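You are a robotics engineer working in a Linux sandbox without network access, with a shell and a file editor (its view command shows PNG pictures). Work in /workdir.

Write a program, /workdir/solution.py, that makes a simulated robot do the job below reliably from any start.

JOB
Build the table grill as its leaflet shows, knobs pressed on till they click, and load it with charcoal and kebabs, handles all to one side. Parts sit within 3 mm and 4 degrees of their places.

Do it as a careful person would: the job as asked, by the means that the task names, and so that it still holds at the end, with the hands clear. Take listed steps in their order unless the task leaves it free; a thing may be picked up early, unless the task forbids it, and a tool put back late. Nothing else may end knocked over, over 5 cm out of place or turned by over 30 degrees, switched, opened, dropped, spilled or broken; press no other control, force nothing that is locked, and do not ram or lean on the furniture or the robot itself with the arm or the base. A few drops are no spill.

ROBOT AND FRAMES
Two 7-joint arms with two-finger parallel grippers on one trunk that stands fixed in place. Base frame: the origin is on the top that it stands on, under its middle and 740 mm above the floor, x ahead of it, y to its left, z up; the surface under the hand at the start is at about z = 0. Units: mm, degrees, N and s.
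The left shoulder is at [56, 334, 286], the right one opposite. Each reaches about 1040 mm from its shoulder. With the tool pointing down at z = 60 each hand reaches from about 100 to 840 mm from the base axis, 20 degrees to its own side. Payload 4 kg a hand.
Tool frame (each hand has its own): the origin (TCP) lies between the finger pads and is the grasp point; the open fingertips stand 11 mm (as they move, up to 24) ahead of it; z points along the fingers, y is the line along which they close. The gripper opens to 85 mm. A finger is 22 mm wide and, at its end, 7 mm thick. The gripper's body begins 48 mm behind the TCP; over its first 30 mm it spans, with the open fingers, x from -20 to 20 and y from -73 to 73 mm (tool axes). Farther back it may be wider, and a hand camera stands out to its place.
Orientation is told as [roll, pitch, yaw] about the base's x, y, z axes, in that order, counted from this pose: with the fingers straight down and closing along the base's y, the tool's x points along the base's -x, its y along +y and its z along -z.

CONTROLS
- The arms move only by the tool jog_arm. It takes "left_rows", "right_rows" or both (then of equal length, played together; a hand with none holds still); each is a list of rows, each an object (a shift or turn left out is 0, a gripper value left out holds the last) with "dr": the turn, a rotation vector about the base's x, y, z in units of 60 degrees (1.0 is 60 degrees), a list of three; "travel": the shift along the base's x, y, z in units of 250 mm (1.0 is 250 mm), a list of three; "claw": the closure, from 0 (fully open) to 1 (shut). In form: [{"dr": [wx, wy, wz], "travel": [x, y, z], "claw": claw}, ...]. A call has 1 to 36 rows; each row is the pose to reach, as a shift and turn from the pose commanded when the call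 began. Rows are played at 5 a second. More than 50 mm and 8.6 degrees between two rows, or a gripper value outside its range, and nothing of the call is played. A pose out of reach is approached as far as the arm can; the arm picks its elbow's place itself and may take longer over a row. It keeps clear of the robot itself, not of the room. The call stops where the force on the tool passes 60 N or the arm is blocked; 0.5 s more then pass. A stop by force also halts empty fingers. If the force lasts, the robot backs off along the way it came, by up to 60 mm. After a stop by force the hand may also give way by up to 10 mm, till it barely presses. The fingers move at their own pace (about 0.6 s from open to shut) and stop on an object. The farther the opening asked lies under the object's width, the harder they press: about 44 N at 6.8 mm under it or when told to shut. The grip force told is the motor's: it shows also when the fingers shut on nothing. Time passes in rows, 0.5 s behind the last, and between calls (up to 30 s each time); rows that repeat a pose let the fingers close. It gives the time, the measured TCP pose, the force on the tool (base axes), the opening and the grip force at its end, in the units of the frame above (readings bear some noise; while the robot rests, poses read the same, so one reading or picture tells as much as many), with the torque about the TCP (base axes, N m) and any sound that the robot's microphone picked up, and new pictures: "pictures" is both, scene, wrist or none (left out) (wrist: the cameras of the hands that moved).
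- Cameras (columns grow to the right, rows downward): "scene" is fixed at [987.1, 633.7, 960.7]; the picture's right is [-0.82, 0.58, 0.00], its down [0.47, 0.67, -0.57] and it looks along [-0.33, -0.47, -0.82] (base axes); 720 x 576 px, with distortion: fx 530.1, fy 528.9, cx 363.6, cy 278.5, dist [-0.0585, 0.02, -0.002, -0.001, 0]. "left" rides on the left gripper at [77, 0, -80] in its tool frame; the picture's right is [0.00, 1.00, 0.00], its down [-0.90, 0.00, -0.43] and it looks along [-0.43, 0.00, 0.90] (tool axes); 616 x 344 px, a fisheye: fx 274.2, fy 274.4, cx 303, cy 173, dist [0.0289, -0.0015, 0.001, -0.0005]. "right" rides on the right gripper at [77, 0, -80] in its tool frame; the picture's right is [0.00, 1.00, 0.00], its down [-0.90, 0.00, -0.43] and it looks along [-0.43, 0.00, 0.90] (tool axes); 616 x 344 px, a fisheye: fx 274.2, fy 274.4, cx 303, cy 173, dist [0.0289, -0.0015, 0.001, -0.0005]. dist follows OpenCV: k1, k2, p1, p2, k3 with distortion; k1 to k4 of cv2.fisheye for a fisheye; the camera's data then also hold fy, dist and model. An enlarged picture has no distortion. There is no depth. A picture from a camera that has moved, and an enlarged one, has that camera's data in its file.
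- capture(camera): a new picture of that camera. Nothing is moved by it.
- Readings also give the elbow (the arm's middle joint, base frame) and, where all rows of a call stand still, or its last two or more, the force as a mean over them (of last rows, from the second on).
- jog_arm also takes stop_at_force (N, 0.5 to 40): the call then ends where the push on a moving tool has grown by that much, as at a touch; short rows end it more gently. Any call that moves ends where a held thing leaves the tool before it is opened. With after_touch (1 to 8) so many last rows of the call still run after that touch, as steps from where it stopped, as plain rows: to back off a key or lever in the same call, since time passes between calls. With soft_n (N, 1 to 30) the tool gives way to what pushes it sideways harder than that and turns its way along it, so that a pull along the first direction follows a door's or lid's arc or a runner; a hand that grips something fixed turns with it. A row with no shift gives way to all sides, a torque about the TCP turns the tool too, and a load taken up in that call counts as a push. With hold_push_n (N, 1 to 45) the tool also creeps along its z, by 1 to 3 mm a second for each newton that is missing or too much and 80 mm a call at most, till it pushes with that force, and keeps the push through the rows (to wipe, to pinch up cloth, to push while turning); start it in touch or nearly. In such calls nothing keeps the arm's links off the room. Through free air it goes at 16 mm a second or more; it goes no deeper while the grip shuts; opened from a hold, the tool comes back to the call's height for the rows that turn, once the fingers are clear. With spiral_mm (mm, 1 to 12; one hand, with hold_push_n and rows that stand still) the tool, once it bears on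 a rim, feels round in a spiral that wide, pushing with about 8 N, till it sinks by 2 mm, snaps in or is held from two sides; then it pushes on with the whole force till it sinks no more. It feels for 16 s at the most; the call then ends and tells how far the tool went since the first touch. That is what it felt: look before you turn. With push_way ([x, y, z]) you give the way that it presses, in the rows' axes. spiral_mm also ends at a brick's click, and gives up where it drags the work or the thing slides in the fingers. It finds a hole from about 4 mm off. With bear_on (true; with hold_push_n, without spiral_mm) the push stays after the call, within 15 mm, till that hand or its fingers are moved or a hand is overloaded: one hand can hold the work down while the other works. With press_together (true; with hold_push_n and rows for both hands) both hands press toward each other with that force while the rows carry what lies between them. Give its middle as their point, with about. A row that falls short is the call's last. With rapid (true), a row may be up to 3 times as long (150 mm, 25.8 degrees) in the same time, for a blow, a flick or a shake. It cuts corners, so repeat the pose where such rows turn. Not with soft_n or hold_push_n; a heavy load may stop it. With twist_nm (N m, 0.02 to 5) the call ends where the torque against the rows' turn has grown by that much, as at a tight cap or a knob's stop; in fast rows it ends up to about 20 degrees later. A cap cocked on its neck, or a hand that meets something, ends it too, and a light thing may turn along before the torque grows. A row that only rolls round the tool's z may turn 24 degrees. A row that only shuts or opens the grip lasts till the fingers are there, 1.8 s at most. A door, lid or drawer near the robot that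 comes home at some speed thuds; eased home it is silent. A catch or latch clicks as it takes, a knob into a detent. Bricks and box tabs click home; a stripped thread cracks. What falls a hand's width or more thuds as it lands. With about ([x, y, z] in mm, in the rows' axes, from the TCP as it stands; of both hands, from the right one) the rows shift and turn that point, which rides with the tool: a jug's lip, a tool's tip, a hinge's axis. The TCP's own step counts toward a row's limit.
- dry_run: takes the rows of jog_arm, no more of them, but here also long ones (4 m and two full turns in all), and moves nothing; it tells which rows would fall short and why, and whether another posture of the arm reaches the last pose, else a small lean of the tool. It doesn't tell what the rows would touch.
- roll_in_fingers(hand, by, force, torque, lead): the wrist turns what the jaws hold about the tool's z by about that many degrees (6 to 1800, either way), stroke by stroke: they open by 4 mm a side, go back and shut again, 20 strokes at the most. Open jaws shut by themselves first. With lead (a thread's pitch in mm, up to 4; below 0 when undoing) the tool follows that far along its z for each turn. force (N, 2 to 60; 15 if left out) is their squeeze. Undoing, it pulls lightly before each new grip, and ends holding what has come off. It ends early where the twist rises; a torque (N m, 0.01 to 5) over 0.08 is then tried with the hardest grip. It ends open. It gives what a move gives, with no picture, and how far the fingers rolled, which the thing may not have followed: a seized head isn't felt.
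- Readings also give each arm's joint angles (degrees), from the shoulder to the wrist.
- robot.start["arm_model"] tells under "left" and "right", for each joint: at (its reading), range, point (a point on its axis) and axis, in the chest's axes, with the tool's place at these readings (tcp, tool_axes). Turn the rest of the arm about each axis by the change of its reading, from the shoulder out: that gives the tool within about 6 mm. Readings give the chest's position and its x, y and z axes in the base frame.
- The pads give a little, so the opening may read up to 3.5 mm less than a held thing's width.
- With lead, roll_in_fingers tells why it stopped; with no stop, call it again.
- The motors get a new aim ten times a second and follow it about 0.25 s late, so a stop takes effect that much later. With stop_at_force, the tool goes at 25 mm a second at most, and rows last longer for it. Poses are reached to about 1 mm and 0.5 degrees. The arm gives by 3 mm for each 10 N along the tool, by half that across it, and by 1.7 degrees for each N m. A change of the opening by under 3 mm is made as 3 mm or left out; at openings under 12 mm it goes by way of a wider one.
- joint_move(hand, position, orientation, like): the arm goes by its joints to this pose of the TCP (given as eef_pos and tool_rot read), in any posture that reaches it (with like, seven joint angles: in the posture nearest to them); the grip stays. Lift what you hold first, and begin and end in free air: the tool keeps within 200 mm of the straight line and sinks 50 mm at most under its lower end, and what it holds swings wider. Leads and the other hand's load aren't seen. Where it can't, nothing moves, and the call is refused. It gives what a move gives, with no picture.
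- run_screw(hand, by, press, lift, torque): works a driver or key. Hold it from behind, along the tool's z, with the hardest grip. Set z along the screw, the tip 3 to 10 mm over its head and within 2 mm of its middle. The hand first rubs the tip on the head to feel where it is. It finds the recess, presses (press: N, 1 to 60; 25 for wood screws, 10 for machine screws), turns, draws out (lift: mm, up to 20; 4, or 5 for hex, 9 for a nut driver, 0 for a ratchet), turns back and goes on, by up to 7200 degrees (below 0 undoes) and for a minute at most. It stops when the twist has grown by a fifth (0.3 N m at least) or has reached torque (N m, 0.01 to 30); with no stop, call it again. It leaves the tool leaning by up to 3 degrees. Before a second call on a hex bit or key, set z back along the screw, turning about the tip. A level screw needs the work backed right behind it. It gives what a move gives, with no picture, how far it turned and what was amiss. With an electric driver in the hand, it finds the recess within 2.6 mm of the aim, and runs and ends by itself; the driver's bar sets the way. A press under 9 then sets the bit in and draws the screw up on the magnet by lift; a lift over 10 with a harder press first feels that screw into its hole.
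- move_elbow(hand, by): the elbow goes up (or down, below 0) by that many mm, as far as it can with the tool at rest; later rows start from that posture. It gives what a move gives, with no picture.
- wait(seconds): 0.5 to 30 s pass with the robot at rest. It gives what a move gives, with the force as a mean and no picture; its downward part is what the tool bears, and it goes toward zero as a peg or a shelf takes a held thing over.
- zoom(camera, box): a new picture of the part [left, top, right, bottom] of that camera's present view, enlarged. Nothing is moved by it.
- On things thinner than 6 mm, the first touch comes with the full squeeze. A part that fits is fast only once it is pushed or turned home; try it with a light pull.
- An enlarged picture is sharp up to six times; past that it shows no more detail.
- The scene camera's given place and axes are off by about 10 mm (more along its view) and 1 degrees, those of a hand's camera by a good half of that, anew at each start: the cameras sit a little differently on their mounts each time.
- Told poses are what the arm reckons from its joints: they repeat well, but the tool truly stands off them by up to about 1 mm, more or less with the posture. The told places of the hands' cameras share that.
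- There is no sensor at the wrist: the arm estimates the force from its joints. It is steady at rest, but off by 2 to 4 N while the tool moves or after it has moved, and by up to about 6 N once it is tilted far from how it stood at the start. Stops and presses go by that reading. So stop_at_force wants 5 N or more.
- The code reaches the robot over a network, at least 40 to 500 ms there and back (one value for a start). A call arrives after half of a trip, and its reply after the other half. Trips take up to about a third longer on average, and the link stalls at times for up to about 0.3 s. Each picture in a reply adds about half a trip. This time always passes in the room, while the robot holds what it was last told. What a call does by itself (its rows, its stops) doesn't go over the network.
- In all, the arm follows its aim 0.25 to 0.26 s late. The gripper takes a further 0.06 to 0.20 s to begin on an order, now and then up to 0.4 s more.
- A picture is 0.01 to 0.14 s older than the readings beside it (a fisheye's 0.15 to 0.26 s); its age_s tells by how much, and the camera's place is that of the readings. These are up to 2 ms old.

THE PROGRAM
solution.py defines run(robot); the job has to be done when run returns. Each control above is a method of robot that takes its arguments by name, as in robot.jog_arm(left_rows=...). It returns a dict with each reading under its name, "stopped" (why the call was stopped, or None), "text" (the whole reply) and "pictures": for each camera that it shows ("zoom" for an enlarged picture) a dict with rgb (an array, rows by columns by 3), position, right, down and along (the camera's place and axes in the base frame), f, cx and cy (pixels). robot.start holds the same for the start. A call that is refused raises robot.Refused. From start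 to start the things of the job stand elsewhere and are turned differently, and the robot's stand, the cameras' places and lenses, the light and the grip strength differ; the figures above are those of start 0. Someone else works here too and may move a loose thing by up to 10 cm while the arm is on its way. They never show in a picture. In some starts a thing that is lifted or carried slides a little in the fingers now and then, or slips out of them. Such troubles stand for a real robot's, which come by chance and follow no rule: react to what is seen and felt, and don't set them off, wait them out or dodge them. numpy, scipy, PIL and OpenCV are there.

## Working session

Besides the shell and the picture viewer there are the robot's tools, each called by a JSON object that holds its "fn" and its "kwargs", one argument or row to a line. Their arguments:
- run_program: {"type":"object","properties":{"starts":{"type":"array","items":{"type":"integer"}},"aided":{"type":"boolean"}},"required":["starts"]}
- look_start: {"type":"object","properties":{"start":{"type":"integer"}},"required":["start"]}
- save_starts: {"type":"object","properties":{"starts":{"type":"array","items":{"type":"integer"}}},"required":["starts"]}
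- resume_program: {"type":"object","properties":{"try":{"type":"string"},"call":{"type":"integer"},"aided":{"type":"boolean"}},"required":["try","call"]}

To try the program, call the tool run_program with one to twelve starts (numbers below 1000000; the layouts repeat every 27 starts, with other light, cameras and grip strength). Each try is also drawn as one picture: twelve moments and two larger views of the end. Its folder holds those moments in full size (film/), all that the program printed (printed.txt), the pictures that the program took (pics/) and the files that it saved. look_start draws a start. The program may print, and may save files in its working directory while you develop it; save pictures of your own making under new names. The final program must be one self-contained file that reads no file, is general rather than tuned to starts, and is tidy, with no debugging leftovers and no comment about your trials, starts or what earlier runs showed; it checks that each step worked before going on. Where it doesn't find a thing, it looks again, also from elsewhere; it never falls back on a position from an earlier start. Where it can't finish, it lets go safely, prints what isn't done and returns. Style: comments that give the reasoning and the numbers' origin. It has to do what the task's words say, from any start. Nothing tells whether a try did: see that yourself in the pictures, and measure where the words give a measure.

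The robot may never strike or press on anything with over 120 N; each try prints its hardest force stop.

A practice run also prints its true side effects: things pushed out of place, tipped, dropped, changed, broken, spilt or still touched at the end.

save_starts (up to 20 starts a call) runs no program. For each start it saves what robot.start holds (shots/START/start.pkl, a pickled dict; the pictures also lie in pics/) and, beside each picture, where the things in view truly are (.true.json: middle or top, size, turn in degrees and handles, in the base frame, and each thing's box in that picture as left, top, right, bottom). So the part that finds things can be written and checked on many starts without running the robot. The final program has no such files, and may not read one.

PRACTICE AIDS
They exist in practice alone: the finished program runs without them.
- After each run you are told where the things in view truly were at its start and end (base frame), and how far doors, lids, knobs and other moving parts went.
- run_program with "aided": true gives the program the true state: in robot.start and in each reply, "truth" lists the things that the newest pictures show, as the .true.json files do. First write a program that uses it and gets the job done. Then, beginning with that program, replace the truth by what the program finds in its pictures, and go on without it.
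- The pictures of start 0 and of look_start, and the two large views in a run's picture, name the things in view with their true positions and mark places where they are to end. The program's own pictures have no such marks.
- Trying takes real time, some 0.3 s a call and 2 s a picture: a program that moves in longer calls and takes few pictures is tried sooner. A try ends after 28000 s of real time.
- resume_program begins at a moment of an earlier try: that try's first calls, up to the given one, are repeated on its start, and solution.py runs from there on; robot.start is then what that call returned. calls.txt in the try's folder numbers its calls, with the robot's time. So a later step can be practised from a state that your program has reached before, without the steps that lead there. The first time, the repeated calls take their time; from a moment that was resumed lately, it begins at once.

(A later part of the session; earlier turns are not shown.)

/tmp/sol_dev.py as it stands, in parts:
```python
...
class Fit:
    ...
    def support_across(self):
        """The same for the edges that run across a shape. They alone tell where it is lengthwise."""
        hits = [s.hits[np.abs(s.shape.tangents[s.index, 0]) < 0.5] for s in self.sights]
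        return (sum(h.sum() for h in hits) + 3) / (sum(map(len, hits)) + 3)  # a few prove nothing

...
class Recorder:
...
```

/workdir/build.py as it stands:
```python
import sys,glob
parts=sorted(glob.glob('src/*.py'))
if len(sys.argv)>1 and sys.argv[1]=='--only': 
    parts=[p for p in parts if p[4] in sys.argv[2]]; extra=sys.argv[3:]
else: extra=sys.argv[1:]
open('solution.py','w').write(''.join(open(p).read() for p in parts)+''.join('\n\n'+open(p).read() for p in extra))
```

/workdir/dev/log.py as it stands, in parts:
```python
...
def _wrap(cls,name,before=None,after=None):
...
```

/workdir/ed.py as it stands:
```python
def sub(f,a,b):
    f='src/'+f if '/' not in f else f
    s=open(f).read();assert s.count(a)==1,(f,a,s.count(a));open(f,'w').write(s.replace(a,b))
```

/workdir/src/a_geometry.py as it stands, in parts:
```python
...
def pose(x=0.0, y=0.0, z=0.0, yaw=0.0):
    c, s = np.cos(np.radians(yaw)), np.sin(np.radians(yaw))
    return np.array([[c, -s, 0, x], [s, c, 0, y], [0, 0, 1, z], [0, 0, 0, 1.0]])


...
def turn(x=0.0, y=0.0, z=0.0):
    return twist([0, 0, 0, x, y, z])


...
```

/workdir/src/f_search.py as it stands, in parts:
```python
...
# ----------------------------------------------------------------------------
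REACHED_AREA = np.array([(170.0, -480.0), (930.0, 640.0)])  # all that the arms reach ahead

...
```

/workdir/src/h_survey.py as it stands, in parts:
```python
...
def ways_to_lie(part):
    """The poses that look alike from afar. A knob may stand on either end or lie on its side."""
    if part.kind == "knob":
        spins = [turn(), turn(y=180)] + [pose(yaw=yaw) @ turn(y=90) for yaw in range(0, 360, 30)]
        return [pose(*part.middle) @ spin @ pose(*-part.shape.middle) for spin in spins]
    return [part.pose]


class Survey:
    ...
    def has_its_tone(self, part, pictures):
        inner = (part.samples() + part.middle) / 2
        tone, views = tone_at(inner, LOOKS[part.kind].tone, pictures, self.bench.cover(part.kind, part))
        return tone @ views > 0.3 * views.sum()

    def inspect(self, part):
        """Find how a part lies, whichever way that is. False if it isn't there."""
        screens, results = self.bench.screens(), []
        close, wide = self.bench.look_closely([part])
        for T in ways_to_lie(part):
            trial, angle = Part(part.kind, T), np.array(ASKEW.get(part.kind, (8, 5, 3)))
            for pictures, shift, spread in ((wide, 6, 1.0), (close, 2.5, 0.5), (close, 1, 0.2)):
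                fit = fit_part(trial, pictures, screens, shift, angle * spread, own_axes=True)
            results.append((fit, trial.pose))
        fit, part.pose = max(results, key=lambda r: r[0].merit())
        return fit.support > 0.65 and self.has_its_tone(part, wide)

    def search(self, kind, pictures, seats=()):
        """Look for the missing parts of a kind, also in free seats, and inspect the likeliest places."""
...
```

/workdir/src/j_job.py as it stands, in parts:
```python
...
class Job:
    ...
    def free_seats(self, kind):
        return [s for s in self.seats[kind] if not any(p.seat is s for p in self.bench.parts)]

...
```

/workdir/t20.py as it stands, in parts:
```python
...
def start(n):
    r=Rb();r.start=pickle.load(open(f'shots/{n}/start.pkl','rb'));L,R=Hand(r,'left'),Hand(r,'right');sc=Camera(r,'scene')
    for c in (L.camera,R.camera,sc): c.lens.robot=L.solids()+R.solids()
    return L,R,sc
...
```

```bash
cd /workdir && cat > t60.py <<'E'
import pickle,glob,numpy as np,re
np.set_printoptions(precision=0,suppress=True,linewidth=200)
for f in sorted(glob.glob('runs/0[12]*/trace.pkl')):
    prev=None
    with open(f,'rb') as h:
        n=-1
        while True:
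            try: name,kw,r=pickle.load(h)
            except Exception: break
            n+=1
            s=r.get('stopped')
            if s and 'left the tool' in s and name=='jog_arm':
                side='left' if 'left_rows' in kw else 'right';rows=kw[side+'_rows'];k=int(re.search(r'row (\d+)',s).group(1))
                print(f[5:-10],n,side[0],'gap %.1f'%prev[side+'_finger_gap'],'row',k,'/',len(rows),'dt %.1f'%(r['t']-prev['t']),'moved',np.array(r[side+'_eef_pos'])-prev[side+'_eef_pos'],'z',np.array([x['travel'][2] for x in rows[:7]])*250,'xy',np.array([np.hypot(*x['travel'][:2]) for x in rows[:9]])*250,r.get('heard'))
            prev=r
E
python t60.py
```

```text
017_start8 112 l gap 2.8 row 4 / 15 dt 1.5 moved [ -0.   0. 140.] z [ 47.  93. 140. 140. 140. 140. 140.] xy [  0.   0.   0.   0.  37.  75. 112. 150. 187.] None
017_start8 254 r gap 24.8 row 7 / 17 dt 2.7 moved [-51.  19. 160.] z [ 40.  80. 120. 160. 160. 160. 160.] xy [  0.   0.   0.   0.   0.  37.  73. 110. 146.] thud, thud, thud
018_start13 327 l gap 14.0 row 6 / 6 dt 1.7 moved [ -5.   5. -17.] z [  0.   0. -16. -16. -16. -16.] xy [0. 0. 8. 8. 8. 8.] None
018_start13 358 l gap 13.7 row 6 / 6 dt 2.0 moved [ -5.   8. -13.] z [  7.   7.   7.   7. -13. -13.] xy [0. 0. 9. 9. 9. 9.] None
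018_start14 157 l gap 24.8 row 5 / 19 dt 1.9 moved [ -3.   2. 140.] z [ 47.  93. 140. 140. 140. 140. 140.] xy [ 0.  0.  0.  0.  8. 16. 25. 33. 41.] thud
018_start14 182 l gap 24.8 row 4 / 15 dt 1.3 moved [ -0.   1. 141.] z [ 47.  93. 140. 140. 140. 140. 140.] xy [  0.   0.   0.   0.  39.  79. 118. 158. 197.] None
018_start15 72 l gap 2.8 row 5 / 15 dt 1.5 moved [  1.  -2. 121.] z [ 40.  80. 120. 120. 121. 123. 124.] xy [  0.   0.   0.   0.  40.  79. 119. 159. 198.] None
018_start15 345 r gap 13.6 row 14 / 20 dt 3.6 moved [-177.  183.  140.] z [ 47.  93. 140. 140. 140. 140. 140.] xy [  0.   0.   0.   0.  28.  55.  83. 110. 138.] None
018_start16 328 l gap 13.3 row 1 / 15 dt 1.3 moved [ 0.  1. 38.] z [ 47.  93. 140. 140. 140. 140. 140.] xy [  0.   0.   0.   0.  37.  74. 111. 149. 186.] None
018_start16 357 l gap 13.6 row 13 / 15 dt 3.4 moved [-144. -261.  140.] z [ 47.  93. 140. 140. 140. 140. 140.] xy [  0.   0.   0.   0.  37.  74. 111. 148. 186.] None
018_start16 460 l gap 13.6 row 9 / 12 dt 2.6 moved [-74.  -5. 141.] z [ 47.  93. 140. 140. 140. 140. 140.] xy [ 0.  0.  0.  0. 16. 33. 49. 66. 82.] None
018_start17 58 r gap 2.8 row 4 / 17 dt 1.5 moved [ -0.  -0. 120.] z [ 40.  80. 120. 120. 121. 122. 123.] xy [  0.   0.   0.   0.  37.  74. 111. 148. 185.] None
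018_start17 149 r gap 2.8 row 4 / 36 dt 1.8 moved [ -0.  -0. 139.] z [ 47.  93. 140. 140. 140. 140. 140.] xy [ 0.  0.  0.  0.  7. 14. 20. 27. 34.] NoneTraceback (most recent call last):
  File "/workdir/t60.py", line 14, in <module>
    print(f[5:-10],n,side[0],'gap %.1f'%prev[side+'_finger_gap'],'row',k,'/',len(rows),'dt %.1f'%(r['t']-prev['t']),'moved',np.array(r[side+'_eef_pos'])-prev[side+'_eef_pos'],'z',np.array([x['travel'][2] for x in rows[:7]])*250,'xy',np.array([np.hypot(*x['travel'][:2]) for x in rows[:9]])*250,r.get('heard'))
                                        ~~~~^^^^^^^^^^^^^^^^^^^^
KeyError: 'left_finger_gap'
```

```bash
cd /workdir && sed -i "s/            prev=r/            prev={**(prev or {}),**r}/" t60.py && python t60.py | tail -n +13 | cut -c1-230
```

```text
018_start17 149 r gap 2.8 row 4 / 36 dt 1.8 moved [ -0.  -0. 139.] z [ 47.  93. 140. 140. 140. 140. 140.] xy [ 0.  0.  0.  0.  7. 14. 20. 27. 34.] None
018_start17 381 l gap 31.6 row 2 / 2 dt 2.7 moved [ 0. -0.  0.] z [0. 0.] xy [0. 0.] None
018_start18 58 r gap 2.7 row 4 / 16 dt 1.3 moved [ -0.   0. 120.] z [ 40.  80. 120. 120. 121. 122. 123.] xy [  0.   0.   0.   0.  40.  79. 119. 158. 198.] None
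018_start18 84 r gap 2.7 row 6 / 16 dt 1.7 moved [-17.  32. 122.] z [ 40.  80. 120. 120. 121. 122. 123.] xy [  0.   0.   0.   0.  39.  78. 117. 156. 195.] thud
018_start19 59 r gap 2.6 row 5 / 28 dt 1.8 moved [ -3.   5. 141.] z [ 47.  93. 140. 140. 140. 140. 140.] xy [ 0.  0.  0.  0. 18. 35. 53. 71. 89.] None
018_start7 358 l gap 31.5 row 2 / 2 dt 2.3 moved [ 0.  0. -0.] z [0. 0.] xy [0. 0.] None
018_start8 104 r gap 2.8 row 13 / 27 dt 3.5 moved [ 18. 121. 140.] z [ 47.  93. 140. 140. 140. 140. 140.] xy [ 0.  0.  0.  0. 14. 28. 42. 56. 70.] None
024_start19 274 r gap 2.6 row 4 / 17 dt 1.7 moved [  1.   0. 140.] z [ 47.  93. 140. 140. 140. 140. 140.] xy [  0.   0.   0.   0.  29.  58.  87. 116. 145.] None
028_start47 193 l gap 23.2 row 7 / 23 dt 2.8 moved [-22.   3. 160.] z [ 40.  80. 120. 160. 160. 160. 160.] xy [ 0.  0.  0.  0.  0. 13. 25. 38. 51.] thud
028_start47 249 l gap 23.2 row 17 / 17 dt 4.6 moved [-330.  181.   59.] z [40. 80. 80. 80. 80. 80. 80.] xy [  0.   0.   0.  34.  68. 103. 137. 171. 205.] None
028_start53 75 l gap 2.8 row 6 / 16 dt 2.1 moved [ 10. -67. 140.] z [ 47.  93. 140. 140. 140. 140. 140.] xy [  0.   0.   0.   0.  39.  78. 117. 156. 196.] thud
028_start54 167 r gap 2.8 row 4 / 17 dt 1.5 moved [ -0.   0. 141.] z [ 47.  93. 140. 140. 140. 140. 140.] xy [ 0.  0.  0.  0. 16. 33. 49. 65. 82.] None
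```

```bash
cd /workdir && cat > dev/fault.py <<'E'
# ---- development only: lets parts drop early in their carry ----
FAULTS={'pan':1,'grate':1,'knob':2,'briquette':2,'kebab':2};ROWS=(3,10)
_F={'armed':None}
def _fpick(r,j,h,g,p):
    if 'rng' not in _F: _F['rng']=np.random.default_rng(int(abs(REC.start['left_eef_pos'][0]*10+REC.start['pictures']['scene']['position'][0]*1000)))
    left=len(j.free_seats(p.kind));n=FAULTS.get(p.kind,0)
    if n and _F['rng'].random()<n/left and p.__dict__.get('dropped') is None and not _F.get('just'):
        FAULTS[p.kind]-=1;_F['armed']=(h,g,int(_F['rng'].integers(*ROWS)));_F['just']=1
    else: _F['just']=0
_wrap(Job,'pick',after=_fpick)
_ga=Recorder.__getattr__
def _fga(s,name):
    call=_ga(s,name)
    if name!='jog_arm' or not _F['armed']: return call
    def faulty(**kw):
        h,g,k=_F['armed'];key=h.side+'_rows'
        if key not in kw or len(kw)>1: return call(**kw)
        _F['armed']=None;rows=kw[key][:k+2];k=min(k,len(rows)-1)
        for row in rows[k-1:]: row['claw']=1-min(g.width+8,85)/85
        call(**{key:rows})
        r=dict(call(**{key:[{'claw':1-g.shut/85}]*2}));r['stopped']='stopped in row %d: INJECTED drop'%k
        return r
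    return faulty
Recorder.__getattr__=_fga
E
cat >> dev/log.py <<'E'
def _layout(r,s):
    import pickle;b=s.bench
    pickle.dump(dict(parts=[(p.kind,p.pose) for p in b.parts],holders=[(p.kind,p.pose) for p in b.holders],table=b.table.parts),open('layout.pkl','wb'))
_wrap(Survey,'first_look',after=_layout)
E
python - <<'E'
from ed import sub
sub('f_search.py',"np.array([(170.0, -480.0), (930.0, 640.0)])","np.array([(110.0, -480.0), (930.0, 640.0)])")
sub('h_survey.py','''    """The poses that look alike from afar. A knob may stand on either end or lie on its side."""
    if part.kind == "knob":
        spins = [turn(), turn(y=180)] + [pose(yaw=yaw) @ turn(y=90) for yaw in range(0, 360, 30)]
        return [pose(*part.middle) @ spin @ pose(*-part.shape.middle) for spin in spins]
    return [part.pose]
''','''    """The poses that look alike from afar. A knob may stand on either end or lie on its
    side, and a long part shows least well where it lies lengthwise."""
    if part.kind == "knob":
        spins = [turn(), turn(y=180)] + [pose(yaw=yaw) @ turn(y=90) for yaw in range(0, 360, 30)]
        return [pose(*part.middle) @ spin @ pose(*-part.shape.middle) for spin in spins]
    return [part.pose @ pose(x) for x in (0, -18, 18)]
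''')
sub('h_survey.py',"        return fit.support > 0.65 and self.has_its_tone(part, wide)","        return fit.support > 0.65 and fit.support_across() > 0.35 and self.has_its_tone(part, wide)")
E
cat t54.py | cut -c1-200; cat mock.py | cut -c1-200; cat t23.py | cut -c1-200
```

```text
# replays a record with its own solution up to a look_again, then runs the new survey on its pictures (no inspecting)
import sys,os,glob,copy,time,numpy as np
run=os.path.abspath('runs/'+sys.argv[1]);d='/tmp/mock'+sys.argv[1];os.makedirs(d,exist_ok=True)
new={'__name__':'n'};exec(''.join(open(p).read() for p in sorted(glob.glob('src/*.py'))),new)
old=open(run+'/solution.py').read();os.chdir(d);g={'__name__':'m'};exec(old,g)
S=g['Survey'];os_=S.search
def conv(s):
    b=new['Bench'].__new__(new['Bench']);b.__dict__.update(s.bench.__dict__);return new['Survey'](b)
def search(s,kind,pics,seats=()):
    m=g['COUNTS'][kind]-len(s.bench.all(kind));n=conv(s)
    if m:
        for lift in g['LIFTS'].get(kind,(0,15)):
            for r,p in sorted(n.suggest(kind,m,pics,s.bench.all(kind),lift),key=lambda r:-r[0])[:4]: print(g['REC'].n,kind,lift,'%.2f'%r,g['_p'](p.pose),n.has_room(p),n.has_its_tone(p,pics))
    for p in s.bench.all(kind):
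        if p.seat is None and not n.has_its_tone(p,pics): print(g['REC'].n,'NO TONE',kind,g['_p'](p.pose))
    return os_(s,kind,pics,seats)
S.search=search
of=S.find
def find(s,kind,count,pics,least=.45):
    n=conv(s);print('find',kind,' '.join('%.2f'%r for r in sorted((r for r,p in n.suggest(kind,count,pics,s.bench.parts)),reverse=True)[:count+1]),'| old',' '.join('%.2f'%r for r in sorted((r for r,p 
    return of(s,kind,count,pics,least)
S.find=find
g['REC']=g['Recorder'](None,run+'/trace.pkl',int(sys.argv[2]),False)
try: g['_run'](g['REC'])
except g['EndOfRecord'] as e: print('end of record')
# runs solution.py offline against a recorded trace (replays as long as the calls agree)
import sys,os,runpy
run=os.path.abspath(sys.argv[1]);os.makedirs('/tmp/mock',exist_ok=True);sol=os.path.abspath('solution.py');os.chdir('/tmp/mock')
g={'__name__':'m'};exec(compile(open(sol).read(),sol,'exec'),g)
g['REC']=g['Recorder'](None,run+'/trace.pkl',int(sys.argv[2]) if len(sys.argv)>2 else 99999,False)
try: g['_run'](g['REC'])
except g['EndOfRecord'] as e: print('end of record',e)
from dv import *
from t20 import start,Rb
def bench(n):
    r=Rb();r.start=pickle.load(open(f'shots/{n}/start.pkl','rb'));b=Bench(r)
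    if os.path.exists(f'dev/layout{n}.pkl'): b.parts=[Part(k,T) for k,T in pickle.load(open(f'dev/layout{n}.pkl','rb'))]
    else:
        th={}
        for f in glob.glob(f'shots/{n}/pics/*.true.json'):
            for t in json.load(open(f))['things']:
                if kind_of(t['name']): th[tuple(t['centre'])]=true_pose(t)
        b.parts=[Part(k,T) for k,T in th.values()]
        Survey(b).find_leaflet([b.scene.lens],[])
    Survey(b).find_holders()
    return b
if __name__=='__main__':
  for n in map(int,sys.argv[1:]):
    b=bench(n);t0=time.time();o=''
    for kind,seats in SEATS.items():
        seats=list(seats);o+=' | '+kind[:2];pl=Planner(b,kind)
        if kind=='knob' and not b.all('knob'):
            for s in seats: p=Part('knob',b.frame.pose@s);p.seat=s;b.parts.append(p)
            continue
        if kind=='kebab':
            loose=b.all(kind)
            seats=min(([s@pose(yaw=a) for s in seats] for a in (0,180)),key=lambda ss:sum(m.cost if m else 20 for m in pl.direct(loose,ss)))
        while seats:
            loose=[p for p in b.all(kind) if p.seat is None]
            if not loose: break
            ms=[m for m in pl.direct(loose,seats) if m]
            if not ms:
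                m=pl.by_way_of_table(loose,seats[0])
                if not m: o+=' NONE'+str([(p.pose[:2,3].round(),round(yaw_of(p.pose))) for p in loose]).replace('array','');break
                o+=' (%s%.1f)'%(m.hand.side[0],m.cost);m.pick.item.pose=m.place.item;continue
            m=max(ms,key=lambda m:m.cost);p=m.pick.item
            o+=' %s%.1f'%(m.hand.side[0],m.cost)
            if p.pose[2,3]<2: b.vacated.append(p.pose[:2,3])
            p.pose=b.frame.pose@m.place.item;p.seat=m.place.item;seats=[s for s in seats if s is not p.seat]
    print(n,'%.0fs'%(time.time()-t0),o,flush=True)
```

```bash
cd /workdir && python build.py dev/log.py dev/trace.py dev/fault.py && timeout 500 python mock.py runs/028_start49 70 | tail -3
```

```text
end of record call 58: jog_arm but recorded zoom
```

{"fn": "run_program", "kwargs": {
  "starts": [55,56,57,58,59,60],
  "aided": true
}}

```text
start 55: the program ran to its end; ended at 1194 s after 468 calls; force stops 0; side effects: none; picture: runs/029_start55/film.png
truly, at the start (base frame, mm): black grill frame middle [552.0, 88.0, 60.0], turned 91.0 degrees; steel ash pan middle [733.0, -227.0, 10.0], turned 116.0 degrees; iron coal grate middle [471.0, 393.0, 13.0], turned 100.0 degrees; long grill wall middle [463.0, -226.0, 55.0], turned 91.0 degrees; short grill wall middle [547.0, -224.0, 55.0], turned 91.0 degrees; long grill wall middle [421.0, -227.0, 55.0], turned 91.0 degrees; short grill wall middle [505.0, -225.0, 55.0], turned 91.0 degrees; charcoal briquette middle [784.0, -59.0, 14.0], turned 8.0 degrees; charcoal briquette middle [742.0, 17.0, 14.0], turned 88.0 degrees; charcoal briquette middle [782.0, 97.0, 14.0], turned 76.0 degrees; charcoal briquette middle [691.0, 168.0, 14.0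], turned -146.0 degrees; charcoal briquette middle [765.0, 184.0, 14.0], turned 161.0 degrees; seekh kebab middle [704.0, 285.0, 16.0], turned 92.0 degrees; seekh kebab middle [702.0, 341.0, 16.0], turned 92.0 degrees; seekh kebab middle [700.0, 397.0, 16.0], turned 92.0 degrees; seekh kebab middle [698.0, 453.0, 16.0], turned 92.0 degrees
truly, at the end (base frame, mm): black grill frame middle [552.0, 88.0, 60.0], turned 91.0 degrees; steel ash pan middle [552.0, 87.0, 28.0], turned 91.0 degrees; iron coal grate middle [531.0, 247.0, 72.0], turned 79.0 degrees; long grill wall middle [463.0, -226.0, 55.0], turned 91.0 degrees; short grill wall middle [547.0, -224.0, 55.0], turned 91.0 degrees; long grill wall middle [421.0, -227.0, 55.0], turned 91.0 degrees; short grill wall middle [505.0, -225.0, 55.0], turned 91.0 degrees; charcoal briquette middle [784.0, -59.0, 14.0], turned 8.0 degrees; charcoal briquette middle [742.0, 17.0, 14.0], turned 88.0 degrees; charcoal briquette middle [782.0, 97.0, 14.0], turned 76.0 degrees; charcoal briquette middle [691.0, 168.0, 14.0], turned -146.0 degrees; charcoal briquette middle [765.0, 184.0, 14.0], turned 161.0 degrees; seekh kebab middle [704.0, 285.0, 16.0], turned 92.0 degrees; seekh kebab middle [702.0, 341.0, 16.0], turned 92.0 degrees; seekh kebab middle [700.0, 397.0, 16.0], turned 92.0 degrees; seekh kebab middle [698.0, 453.0, 16.0], turned 92.0 degrees
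Trouble: the right arm was stopped in row 8: INJECTED drop
Trouble: the left arm was stopped in row 7: INJECTED drop
Trouble: a grate isn't to be seen
Trouble: a grate isn't to be seen
Trouble: a grate isn't to be seen
Trouble: a grate isn't to be seen
Trouble: a grate isn't to be seen
Trouble: a grate isn't to be seen
Trouble: a grate isn't to be seen
Trouble: a grate isn't to be seen
Trouble: a grate isn't to be seen
Not done: 1 x grate, 2 x long wall, 2 x short wall, 4 x knob, 5 x briquette, 4 x kebab
real 1265 s, cpu 148 s, 468 calls

start 56: the program ran to its end; ended at 2319 s after 1016 calls; force stops 0; side effects: sigri seekh was dropped, not set down; sigri grate was dropped, not set down; sigri pan was dropped, not set down; sigri seekh was dropped, not set down; picture: runs/029_start56/film.png
truly, at the start (base frame, mm): black grill frame middle [524.0, 92.0, 60.0], turned 97.0 degrees; steel ash pan middle [754.0, -221.0, 10.0], turned -83.0 degrees; iron coal grate middle [432.0, 405.0, 13.0], turned 86.0 degrees; long grill wall middle [558.0, -266.0, 55.0], turned 96.0 degrees; short grill wall middle [642.0, -257.0, 55.0], turned 96.0 degrees; long grill wall middle [516.0, -270.0, 55.0], turned 96.0 degrees; short grill wall middle [600.0, -261.0, 55.0], turned 96.0 degrees; charcoal briquette middle [602.0, -101.0, 14.0], turned -99.0 degrees; charcoal briquette middle [666.0, 32.0, 14.0], turned 90.0 degrees; charcoal briquette middle [726.0, 214.0, 14.0], turned -8.0 degrees; charcoal briquette middle [709.0, 110.0, 14.0], turned -164.0 degrees; charcoal briquette middle [790.0, 183.0, 14.0], turned -12.0 degrees; seekh kebab middle [698.0, 336.0, 16.0], turned 92.0 degrees; seekh kebab middle [696.0, 392.0, 16.0], turned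 92.0 degrees; seekh kebab middle [694.0, 448.0, 16.0], turned 92.0 degrees; seekh kebab middle [692.0, 504.0, 16.0], turned 92.0 degrees
truly, at the end (base frame, mm): black grill frame middle [523.0, 92.0, 60.0], turned 97.0 degrees; steel ash pan middle [524.0, 92.0, 28.0], turned -84.0 degrees; iron coal grate middle [523.0, 92.0, 45.0], turned -84.0 degrees; long grill wall middle [459.0, 85.0, 63.0], turned -83.0 degrees; short grill wall middle [538.0, -32.0, 63.0], turned -173.0 degrees; long grill wall middle [588.0, 99.0, 63.0], turned -83.0 degrees; short grill wall middle [510.0, 216.0, 63.0], turned 6.0 degrees; charcoal briquette middle [524.0, 91.0, 56.0], turned 96.0 degrees; charcoal briquette middle [532.0, 8.0, 56.0], turned -84.0 degrees; charcoal briquette middle [519.0, 134.0, 56.0], turned -84.0 degrees; charcoal briquette middle [529.0, 50.0, 56.0], turned 97.0 degrees; charcoal briquette middle [514.0, 175.0, 56.0], turned 96.0 degrees; seekh kebab middle [546.0, 70.0, 98.0], turned 97.0 degrees; seekh kebab middle [551.0, 20.0, 98.0], turned 96.0 degrees; seekh kebab middle [534.0, 169.0, 98.0], turned 96.0 degrees; seekh kebab middle [540.0, 119.0, 98.0], turned 96.0 degrees
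Trouble: the right arm was stopped in row 9: INJECTED drop
Trouble: a pan doesn't go into its place
Trouble: the left arm was stopped in row 5: INJECTED drop
Trouble: a short wall isn't where it was
Trouble: a short wall doesn't go into its place
Trouble: a short wall doesn't go into its place
Trouble: a knob isn't where it was
Trouble: the right arm was stopped in row 6: INJECTED drop
Trouble: the left arm was stopped in row 5: INJECTED drop
Trouble: the right arm was stopped in row 5: INJECTED drop
Trouble: the left arm was stopped in row 7: INJECTED drop
Trouble: the left arm was stopped in row 4: INJECTED drop
Trouble: the left arm was stopped in row 7: INJECTED drop
The grill is built and loaded.
real 3010 s, cpu 236 s, 1016 calls

start 57: the program ran to its end; ended at 1223 s after 540 calls; force stops 0; side effects: none; picture: runs/029_start57/film.png
truly, at the start (base frame, mm): black grill frame middle [496.0, 108.0, 60.0], turned -91.0 degrees; steel ash pan middle [777.0, -234.0, 10.0], turned 89.0 degrees; iron coal grate middle [371.0, 387.0, 13.0], turned 168.0 degrees; long grill wall middle [547.0, -205.0, 55.0], turned 97.0 degrees; short grill wall middle [630.0, -194.0, 55.0], turned 97.0 degrees; long grill wall middle [505.0, -210.0, 55.0], turned 97.0 degrees; short grill wall middle [588.0, -200.0, 55.0], turned 97.0 degrees; charcoal briquette middle [762.0, -71.0, 14.0], turned -19.0 degrees; charcoal briquette middle [693.0, 60.0, 14.0], turned 36.0 degrees; charcoal briquette middle [774.0, 39.0, 14.0], turned 117.0 degrees; charcoal briquette middle [717.0, 223.0, 14.0], turned 116.0 degrees; charcoal briquette middle [786.0, 122.0, 14.0], turned -76.0 degrees; seekh kebab middle [697.0, 319.0, 16.0], turned 99.0 degrees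; seekh kebab middle [688.0, 374.0, 16.0], turned 99.0 degrees; seekh kebab middle [680.0, 429.0, 16.0], turned 99.0 degrees; seekh kebab middle [671.0, 485.0, 16.0], turned 99.0 degrees
truly, at the end (base frame, mm): black grill frame middle [496.0, 108.0, 60.0], turned -91.0 degrees; steel ash pan middle [496.0, 108.0, 28.0], turned 89.0 degrees; iron coal grate middle [496.0, 108.0, 45.0], turned -91.0 degrees; long grill wall middle [432.0, 110.0, 63.0], turned -91.0 degrees; short grill wall middle [493.0, -16.0, 63.0], turned 179.0 degrees; long grill wall middle [562.0, 108.0, 63.0], turned -91.0 degrees; short grill wall middle [498.0, 234.0, 63.0], turned 179.0 degrees; charcoal briquette middle [762.0, -71.0, 14.0], turned -19.0 degrees; charcoal briquette middle [697.0, 57.0, 14.0], turned 38.0 degrees; charcoal briquette middle [774.0, 39.0, 14.0], turned 117.0 degrees; charcoal briquette middle [717.0, 223.0, 14.0], turned 116.0 degrees; charcoal briquette middle [786.0, 122.0, 14.0], turned -76.0 degrees; seekh kebab middle [697.0, 319.0, 16.0], turned 99.0 degrees; seekh kebab middle [688.0, 374.0, 16.0], turned 99.0 degrees; seekh kebab middle [680.0, 429.0, 16.0], turned 99.0 degrees; seekh kebab middle [671.0, 485.0, 16.0], turned 99.0 degrees
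Trouble: the right arm was stopped in row 3: INJECTED drop
Trouble: the left arm was stopped in row 3: INJECTED drop
Trouble: the left arm was out of reach
Trouble: the left arm was stopped in row 7: INJECTED drop
Trouble: no hand can bring a knob to its place
Trouble: no hand can bring a knob to its place
Trouble: no hand can bring a knob to its place
Trouble: no hand can bring a knob to its place
Trouble: no hand can bring a knob to its place
Trouble: no hand can bring a knob to its place
Trouble: no hand can bring a knob to its place
Trouble: no hand can bring a knob to its place
Trouble: no hand can bring a knob to its place
Trouble: no hand can bring a knob to its place
Not done: 1 x knob, 5 x briquette, 4 x kebab
real 1460 s, cpu 166 s, 540 calls

start 58: the program ran to its end; ended at 1813 s after 765 calls; force stops 0; side effects: sigri knob on the floor; picture: runs/029_start58/film.png
truly, at the start (base frame, mm): black grill frame middle [551.0, 76.0, 60.0], turned 84.0 degrees; steel ash pan middle [760.0, -193.0, 10.0], turned 97.0 degrees; iron coal grate middle [464.0, 415.0, 13.0], turned 85.0 degrees; long grill wall middle [547.0, -265.0, 55.0], turned 125.0 degrees; short grill wall middle [616.0, -218.0, 55.0], turned 125.0 degrees; long grill wall middle [513.0, -289.0, 55.0], turned 125.0 degrees; short grill wall middle [582.0, -242.0, 55.0], turned 125.0 degrees; charcoal briquette middle [808.0, -8.0, 14.0], turned 130.0 degrees; charcoal briquette middle [713.0, -13.0, 14.0], turned -72.0 degrees; charcoal briquette middle [776.0, 57.0, 14.0], turned 95.0 degrees; charcoal briquette middle [690.0, 145.0, 14.0], turned 84.0 degrees; charcoal briquette middle [759.0, 204.0, 14.0], turned 97.0 degrees; seekh kebab middle [671.0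, 283.0, 16.0], turned 88.0 degrees; seekh kebab middle [673.0, 339.0, 16.0], turned 88.0 degrees; seekh kebab middle [675.0, 395.0, 16.0], turned 88.0 degrees; seekh kebab middle [677.0, 451.0, 16.0], turned 88.0 degrees
truly, at the end (base frame, mm): black grill frame middle [551.0, 76.0, 60.0], turned 84.0 degrees; steel ash pan middle [551.0, 76.0, 28.0], turned -96.0 degrees; iron coal grate middle [551.0, 75.0, 45.0], turned 84.0 degrees; long grill wall middle [486.0, 81.0, 63.0], turned -96.0 degrees; short grill wall middle [564.0, 200.0, 63.0], turned -6.0 degrees; long grill wall middle [616.0, 69.0, 63.0], turned 84.0 degrees; short grill wall middle [538.0, -48.0, 63.0], turned -6.0 degrees; charcoal briquette middle [808.0, -8.0, 14.0], turned 130.0 degrees; charcoal briquette middle [781.0, 13.0, 14.0], turned -51.0 degrees; charcoal briquette middle [777.0, 59.0, 14.0], turned 92.0 degrees; charcoal briquette middle [690.0, 145.0, 14.0], turned 84.0 degrees; charcoal briquette middle [759.0, 204.0, 14.0], turned 97.0 degrees; seekh kebab middle [671.0, 283.0, 16.0], turned 88.0 degrees; seekh kebab middle [673.0, 339.0, 16.0], turned 88.0 degrees; seekh kebab middle [620.0, 498.0, 49.0], turned 0.0 degrees; seekh kebab middle [677.0, 451.0, 16.0], turned 88.0 degrees
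Trouble: the right arm was stopped in row 9: INJECTED drop
Trouble: a pan isn't where it was
Trouble: a pan isn't where it was
Trouble: the left arm was stopped in row 9: INJECTED drop
Trouble: the right arm was stopped in row 5 (right hand): the held thing left the tool
Trouble: a knob isn't where it was
Trouble: the left arm was stopped in row 3: INJECTED drop
Trouble: a knob isn't to be seen
Trouble: a knob isn't to be seen
Trouble: a knob isn't to be seen
Trouble: a knob isn't to be seen
Trouble: a knob isn't to be seen
Trouble: a knob isn't to be seen
Trouble: a knob isn't to be seen
Trouble: a knob isn't to be seen
Trouble: a knob isn't to be seen
Trouble: a knob isn't to be seen
Not done: 1 x knob, 5 x briquette, 4 x kebab
real 2093 s, cpu 212 s, 765 calls

start 59: the program ran to its end; ended at 1380 s after 603 calls; force stops 0; side effects: none; picture: runs/029_start59/film.png
truly, at the start (base frame, mm): black grill frame middle [550.0, 94.0, 60.0], turned 90.0 degrees; steel ash pan middle [751.0, -251.0, 10.0], turned 81.0 degrees; iron coal grate middle [382.0, 427.0, 13.0], turned -85.0 degrees; long grill wall middle [443.0, -219.0, 55.0], turned 93.0 degrees; short grill wall middle [527.0, -215.0, 55.0], turned 93.0 degrees; long grill wall middle [401.0, -221.0, 55.0], turned 93.0 degrees; short grill wall middle [485.0, -217.0, 55.0], turned 93.0 degrees; charcoal briquette middle [679.0, 12.0, 14.0], turned -105.0 degrees; charcoal briquette middle [727.0, -71.0, 14.0], turned 84.0 degrees; charcoal briquette middle [776.0, 28.0, 14.0], turned 111.0 degrees; charcoal briquette middle [774.0, 130.0, 14.0], turned 112.0 degrees; charcoal briquette middle [731.0, 222.0, 14.0], turned 120.0 degrees; seekh kebab middle [671.0, 326.0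, 16.0], turned 102.0 degrees; seekh kebab middle [659.0, 381.0, 16.0], turned 102.0 degrees; seekh kebab middle [647.0, 435.0, 16.0], turned 102.0 degrees; seekh kebab middle [635.0, 490.0, 16.0], turned 102.0 degrees
truly, at the end (base frame, mm): black grill frame middle [550.0, 94.0, 60.0], turned 90.0 degrees; steel ash pan middle [550.0, 94.0, 28.0], turned 90.0 degrees; iron coal grate middle [550.0, 95.0, 45.0], turned 91.0 degrees; long grill wall middle [485.0, 93.0, 63.0], turned -89.0 degrees; short grill wall middle [551.0, -31.0, 63.0], turned -180.0 degrees; long grill wall middle [615.0, 94.0, 63.0], turned 90.0 degrees; short grill wall middle [549.0, 220.0, 63.0], turned 0.0 degrees; charcoal briquette middle [679.0, 12.0, 14.0], turned -105.0 degrees; charcoal briquette middle [727.0, -71.0, 14.0], turned 84.0 degrees; charcoal briquette middle [776.0, 28.0, 14.0], turned 111.0 degrees; charcoal briquette middle [774.0, 130.0, 14.0], turned 112.0 degrees; charcoal briquette middle [731.0, 222.0, 14.0], turned 120.0 degrees; seekh kebab middle [671.0, 326.0, 16.0], turned 102.0 degrees; seekh kebab middle [659.0, 381.0, 16.0], turned 102.0 degrees; seekh kebab middle [647.0, 435.0, 16.0], turned 102.0 degrees; seekh kebab middle [635.0, 490.0, 16.0], turned 102.0 degrees
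Trouble: the right arm was stopped in row 3: INJECTED drop
Trouble: the left arm was stopped in row 8: INJECTED drop
Trouble: the left arm was stopped in row 6: INJECTED drop
Trouble: the left arm was stopped in row 6: INJECTED drop
Trouble: no hand can bring a knob to its place
Trouble: no hand can bring a knob to its place
Trouble: no hand can bring a knob to its place
Trouble: no hand can bring a knob to its place
Trouble: no hand can bring a knob to its place
Trouble: no hand can bring a knob to its place
Trouble: no hand can bring a knob to its place
Trouble: no hand can bring a knob to its place
Trouble: no hand can bring a knob to its place
Trouble: no hand can bring a knob to its place
Not done: 1 x knob, 5 x briquette, 4 x kebab
real 1641 s, cpu 164 s, 603 calls

start 60: the program ran to its end; ended at 1903 s after 853 calls; force stops 0; side effects: none; picture: runs/029_start60/film.png
truly, at the start (base frame, mm): black grill frame middle [550.0, 80.0, 60.0], turned 90.0 degrees; steel ash pan middle [720.0, -277.0, 10.0], turned -88.0 degrees; iron coal grate middle [458.0, 439.0, 13.0], turned 88.0 degrees; long grill wall middle [536.0, -256.0, 55.0], turned 82.0 degrees; short grill wall middle [619.0, -267.0, 55.0], turned 82.0 degrees; long grill wall middle [494.0, -250.0, 55.0], turned 82.0 degrees; short grill wall middle [577.0, -261.0, 55.0], turned 82.0 degrees; charcoal briquette middle [827.0, 9.0, 14.0], turned -171.0 degrees; charcoal briquette middle [775.0, 169.0, 14.0], turned 130.0 degrees; charcoal briquette middle [680.0, 65.0, 14.0], turned 105.0 degrees; charcoal briquette middle [771.0, -77.0, 14.0], turned -21.0 degrees; charcoal briquette middle [700.0, -17.0, 14.0], turned 14.0 degrees; seekh kebab middle [714.0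, 277.0, 16.0], turned 89.0 degrees; seekh kebab middle [714.0, 333.0, 16.0], turned 89.0 degrees; seekh kebab middle [715.0, 389.0, 16.0], turned 89.0 degrees; seekh kebab middle [716.0, 445.0, 16.0], turned 89.0 degrees
truly, at the end (base frame, mm): black grill frame middle [550.0, 80.0, 60.0], turned 90.0 degrees; steel ash pan middle [551.0, 81.0, 28.0], turned 90.0 degrees; iron coal grate middle [551.0, 80.0, 45.0], turned 90.0 degrees; long grill wall middle [485.0, 80.0, 63.0], turned 90.0 degrees; short grill wall middle [550.0, -44.0, 63.0], turned -180.0 degrees; long grill wall middle [614.0, 81.0, 63.0], turned 90.0 degrees; short grill wall middle [550.0, 205.0, 63.0], turned 0.0 degrees; charcoal briquette middle [827.0, 9.0, 14.0], turned -171.0 degrees; charcoal briquette middle [792.0, 170.0, 14.0], turned 141.0 degrees; charcoal briquette middle [680.0, 65.0, 14.0], turned 105.0 degrees; charcoal briquette middle [771.0, -77.0, 14.0], turned -21.0 degrees; charcoal briquette middle [700.0, -21.0, 14.0], turned 17.0 degrees; seekh kebab middle [714.0, 277.0, 16.0], turned 89.0 degrees; seekh kebab middle [714.0, 333.0, 16.0], turned 89.0 degrees; seekh kebab middle [715.0, 389.0, 16.0], turned 89.0 degrees; seekh kebab middle [716.0, 445.0, 16.0], turned 89.0 degrees
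Trouble: the right arm was stopped in row 9: INJECTED drop
Trouble: the left arm was stopped in row 9: INJECTED drop
Trouble: a long wall isn't where it was
Trouble: a short wall has moved from between the fingers
Trouble: a short wall isn't where it was
Trouble: the left arm was stopped in row 4: INJECTED drop
Trouble: the right arm was stopped in row 9: INJECTED drop
Trouble: the right arm was stopped in row 5: INJECTED drop
Trouble: no hand can bring a briquette to its place
Trouble: no hand can bring a briquette to its place
Trouble: no hand can bring a briquette to its place
Trouble: no hand can bring a briquette to its place
Trouble: no hand can bring a briquette to its place
Trouble: no hand can bring a briquette to its place
Trouble: no hand can bring a briquette to its place
Trouble: no hand can bring a briquette to its place
Trouble: no hand can bring a briquette to its place
Not done: 5 x briquette, 4 x kebab
real 2236 s, cpu 202 s, 853 calls
```

```bash
cd /workdir; cat > ev.sh <<'E'
#!/bin/bash
# ev.sh RUN FROM TO: the events of a run
awk -v a=${2:-0} -v b=${3:-9999} '$1>=a && $1<=b' runs/$1/dev.log | grep "PICK\|TROUBLE\|inspect\|down at\|is_there False\|LOST" | sed 's/ (.* hand): the held thing.*//; s/  */ /g; s/merits.*//; s/ cpu.*//; s/TROUBLE in /T:/' | cut -c1-${4:-140}
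E
chmod +x ev.sh; ./ev.sh 029_start55 50 190; grep "suggest grate\|~" runs/029_start55/dev.log | sed -n 2,14p | cut -c1-150; echo; ./ev.sh 029_start57 225 330;  echo; ./ev.sh 029_start59 290 420
```

```text
 52 PICK pan right [732.6 -227.6 0.0 | 116.4 0.0] lean 0 / 0 w 1.6
 59 T:drive the right arm was stopped in row 8: INJECTED drop 0.94/102 0.95
 91 inspect True pan [682.7 -148.9 0.0 | 107.5 0.0] -> [683.1 -147.4 8.7 | 107.5 4.6] 0.93/144 0.86/188 1.00/144 tone 0.97 
 91 PICK pan right [683.1 -147.4 8.7 | 107.5 4.6] lean 5 / 0 w 1.6
105 PICK grate left [471.8 394.5 0.0 | -79.9 0.0] lean 0 / 0 w 3
115 T:drive the left arm was stopped in row 7: INJECTED drop 1.00/138 1.00
147 inspect False grate [547.6 84.8 31.4 | 91.3 0.1] -> [552.2 87.7 12.2 | 91.1 0.4] 0.76/144 0.76/144 0.73/135 tone 0.24 
147 T:advance a grate isn't to be seen 0.76/144 0.76/144 0.73/135 0.77
179 inspect False grate [552.1 84.7 31.4 | 90.9 0.1] -> [551.9 86.6 12.7 | 91.5 1.0] 0.76/144 0.67/141 0.71/136 tone 0.23 
179 T:advance a grate isn't to be seen 0.79/144 0.76/144 0.72/135 0.67
 58       ~ steel ash pan [683.0 -149.0 19.0 107.0 5.0]
 97       ~ steel ash pan [551.0 88.0 142.0 91.0 1.0]
100       ~ steel ash pan [551.0 88.0 136.0 91.0 0.0]
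101       ~ steel ash pan [552.0 87.0 28.0 91.0 0.0]
114       ~ iron coal grate [531.0 247.0 72.0 79.0 59.0]
136 suggest grate 0 
136 suggest grate 15 
168 suggest grate 0 
168 suggest grate 15 
202 suggest grate 0 0.48[547.6 90.8 90.6]
202 suggest grate 15 0.35[552.7 86.4 90.6] 0.17[595.6 86.3 85.6]
242 suggest grate 0 0.34[548.5 90.5 89.6]
242 suggest grate 15 0.34[537.3 87.5 90.4]

238 PICK short wall right [629.0 -194.6 10.0 | 97.1 0.0] lean 0 / 0 w 3
252 PICK knob left [629.4 161.9 0.0 | 180.0 0.0] lean 6 / 6 w 25
270 PICK knob left [689.2 135.6 0.0 | 90.0 0.0] lean 0 / 0 w 25
287 PICK knob left [693.9 -22.8 0.0 | 120.0 0.0] lean 12 / 12 w 25
294 T:drive the left arm was stopped in row 7: INJECTED drop 1.00/40 0.95
325 inspect True knob [662.0 79.9 0.0 | 0.0 0.0] -> [661.5 80.2 19.4 | -180.0 179.9] 1.00/32 1.00/37 1.00/35 tone 0.99 
325 PICK knob right [473.0 -64.2 0.0 | 90.0 0.0] lean 12 / 12 w 25

293 PICK knob left [392.7 227.8 0.0 | -150.0 0.0] lean 6 / 6 w 25
302 T:drive the left arm was stopped in row 6: INJECTED drop 1.00/42 0.97
338 inspect True knob [409.0 236.8 0.0 | 30.0 0.0] -> [414.5 230.1 13.1 | -100.0 90.4] 0.95/42 0.40/40 1.00/42 tone 0.95 
338 PICK knob left [676.8 161.0 0.0 | 180.0 0.0] lean 6 / 6 w 25
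357 PICK knob left [414.5 230.1 13.1 | 80.0 90.4] lean 36 / 54 w 25
377 T:advance no hand can bring a knob to its place 1.00/28 0.81/48 1.00/32 0.89/379 0.88
404 T:advance no hand can bring a knob to its place 0.89/19 0.95/42 0.93/42 0.85/40 0.93
```

```bash
cd /workdir && python - <<'E'
import cv2,glob,numpy as np
ims=[]
for s in (55,57,59,60):
    f=sorted(glob.glob(f'runs/029_start{s}/pics/*zoom*.png')+glob.glob(f'runs/029_start{s}/pics/*scene*.png'))
    print(len(f),f[-3:])
print(glob.glob('runs/029_start55/film/*'))
E
```

```text
83 ['runs/029_start55/pics/506_zoom.png', 'runs/029_start55/pics/511_zoom.png', 'runs/029_start55/pics/514_zoom.png']
93 ['runs/029_start57/pics/547_zoom.png', 'runs/029_start57/pics/569_zoom.png', 'runs/029_start57/pics/590_zoom.png']
96 ['runs/029_start59/pics/606_zoom.png', 'runs/029_start59/pics/630_zoom.png', 'runs/029_start59/pics/655_zoom.png']
156 ['runs/029_start60/pics/901_zoom.png', 'runs/029_start60/pics/905_zoom.png', 'runs/029_start60/pics/908_zoom.png']
['runs/029_start55/film/02_72s.png', 'runs/029_start55/film/04_190s.png', 'runs/029_start55/film/11_1194s.png', 'runs/029_start55/film/06_368s.png', 'runs/029_start55/film/09_916s.png', 'runs/029_start55/film/00_0s.png', 'runs/029_start55/film/07_457s.png', 'runs/029_start55/film/08_654s.png', 'runs/029_start55/film/03_129s.png', 'runs/029_start55/film/05_250s.png', 'runs/029_start55/film/10_1019s.png', 'runs/029_start55/film/01_43s.png']
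```

```bash
cd /workdir && python - <<'E'
import cv2,numpy as np
fs=['runs/029_start55/pics/514_zoom.png','runs/029_start57/pics/590_zoom.png','runs/029_start59/pics/655_zoom.png','runs/029_start60/pics/908_zoom.png']
import glob
out=[]
for s in (55,57,59,60):
    import json
    best=None
    for f in sorted(glob.glob(f'runs/029_start{s}/pics/*zoom.png'),key=lambda f:int(f.split('/')[-1].split('_')[0]))[::-1]:
        j=json.load(open(f[:-4]+'.json'))
        if j['position'][2]>800: best=f;break
    im=cv2.imread(best);h,w=im.shape[:2];print(best,im.shape)
    out.append(cv2.resize(im[int(h*.12):int(h*.88),int(w*.15):int(w*.85)],(640,520)))
cv2.imwrite('view/v.png',np.vstack([np.hstack(out[:2]),np.hstack(out[2:])]))
E
./ev.sh 029_start57 325 400; echo; ./ev.sh 029_start59 250 380; echo; ./ev.sh 029_start60 480 700
```

```text
325 inspect True knob [662.0 79.9 0.0 | 0.0 0.0] -> [661.5 80.2 19.4 | -180.0 179.9] 1.00/32 1.00/37 1.00/35 tone 0.99 
325 PICK knob right [473.0 -64.2 0.0 | 90.0 0.0] lean 12 / 12 w 25
346 T:advance no hand can bring a knob to its place 1.00/42 0.87/126 1.00/24 0.90/376 0.87
368 T:advance no hand can bring a knob to its place 1.00/30 1.00/35 0.97/35 1.00/35 0.99
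389 T:advance no hand can bring a knob to its place 1.00/31 0.97/29 1.00/37 1.00/20 0.97

272 inspect True knob [453.8 202.3 0.0 | 30.0 0.0] -> [450.7 210.2 12.8 | -174.1 90.4] 0.81/42 0.95/41 1.00/42 tone 1.00 
272 PICK knob left [423.1 -41.1 0.0 | 150.0 0.0] lean 6 / 6 w 25
293 PICK knob left [392.7 227.8 0.0 | -150.0 0.0] lean 6 / 6 w 25
302 T:drive the left arm was stopped in row 6: INJECTED drop 1.00/42 0.97
338 inspect True knob [409.0 236.8 0.0 | 30.0 0.0] -> [414.5 230.1 13.1 | -100.0 90.4] 0.95/42 0.40/40 1.00/42 tone 0.95 
338 PICK knob left [676.8 161.0 0.0 | 180.0 0.0] lean 6 / 6 w 25
357 PICK knob left [414.5 230.1 13.1 | 80.0 90.4] lean 36 / 54 w 25
377 T:advance no hand can bring a knob to its place 1.00/28 0.81/48 1.00/32 0.89/379 0.88

483 PICK knob left [491.6 274.9 12.5 | -51.5 90.0] lean 42 / 48 w 25
500 PICK knob left [726.4 178.7 12.5 | -151.9 90.6] lean 6 / 90 w 18
505 down at [506.3 520.7 12.5 | 165.5 90.0]
509 PICK knob left [506.3 520.7 12.5 | -78.0 90.0] lean 42 / 48 w 25
530 PICK briquette right [699.7 -17.1 0.0 | 103.7 0.0] lean 6 / 6 w 54
538 T:drive the right arm was stopped in row 5: INJECTED drop 1.00/86 1.00
572 inspect True briquette [550.5 38.5 41.9 | -179.6 0.2] -> [550.3 41.2 35.6 | 179.9 4.5] 0.83/87 0.79/87 0.57/69 tone 0.72 
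581 T:advance no hand can bring a briquette to its place 0.59/69 0.97/238 0.99/93 0.99/91 1.00/35 1.00/35 0.92/87 0.86/296 0.99/104 0.98/95 
613 T:advance no hand can bring a briquette to its place 0.79/73 0.95/252 1.00/94 0.79/94 0.97/30 0.50/32 0.51/69 0.94/147 0.98/90 1.00/92 1
645 T:advance no hand can bring a briquette to its place 0.92/87 0.91/265 0.60/92 0.90/92 1.00/33 0.97/32 0.90/87 0.85/307 1.00/102 0.97/94 
682 T:advance no hand can bring a briquette to its place 0.78/72 0.94/252 1.00/94 0.79/94 1.00/30 0.44/32 0.69/67 0.93/154 0.99/90 1.00/92 1[ WARN:0@0.049] global loadsave.cpp:275 findDecoder imread_(''): can't open/read file: check file path/integrity
Traceback (most recent call last):
  File "<stdin>", line 11, in <module>
AttributeError: 'NoneType' object has no attribute 'shape'
```

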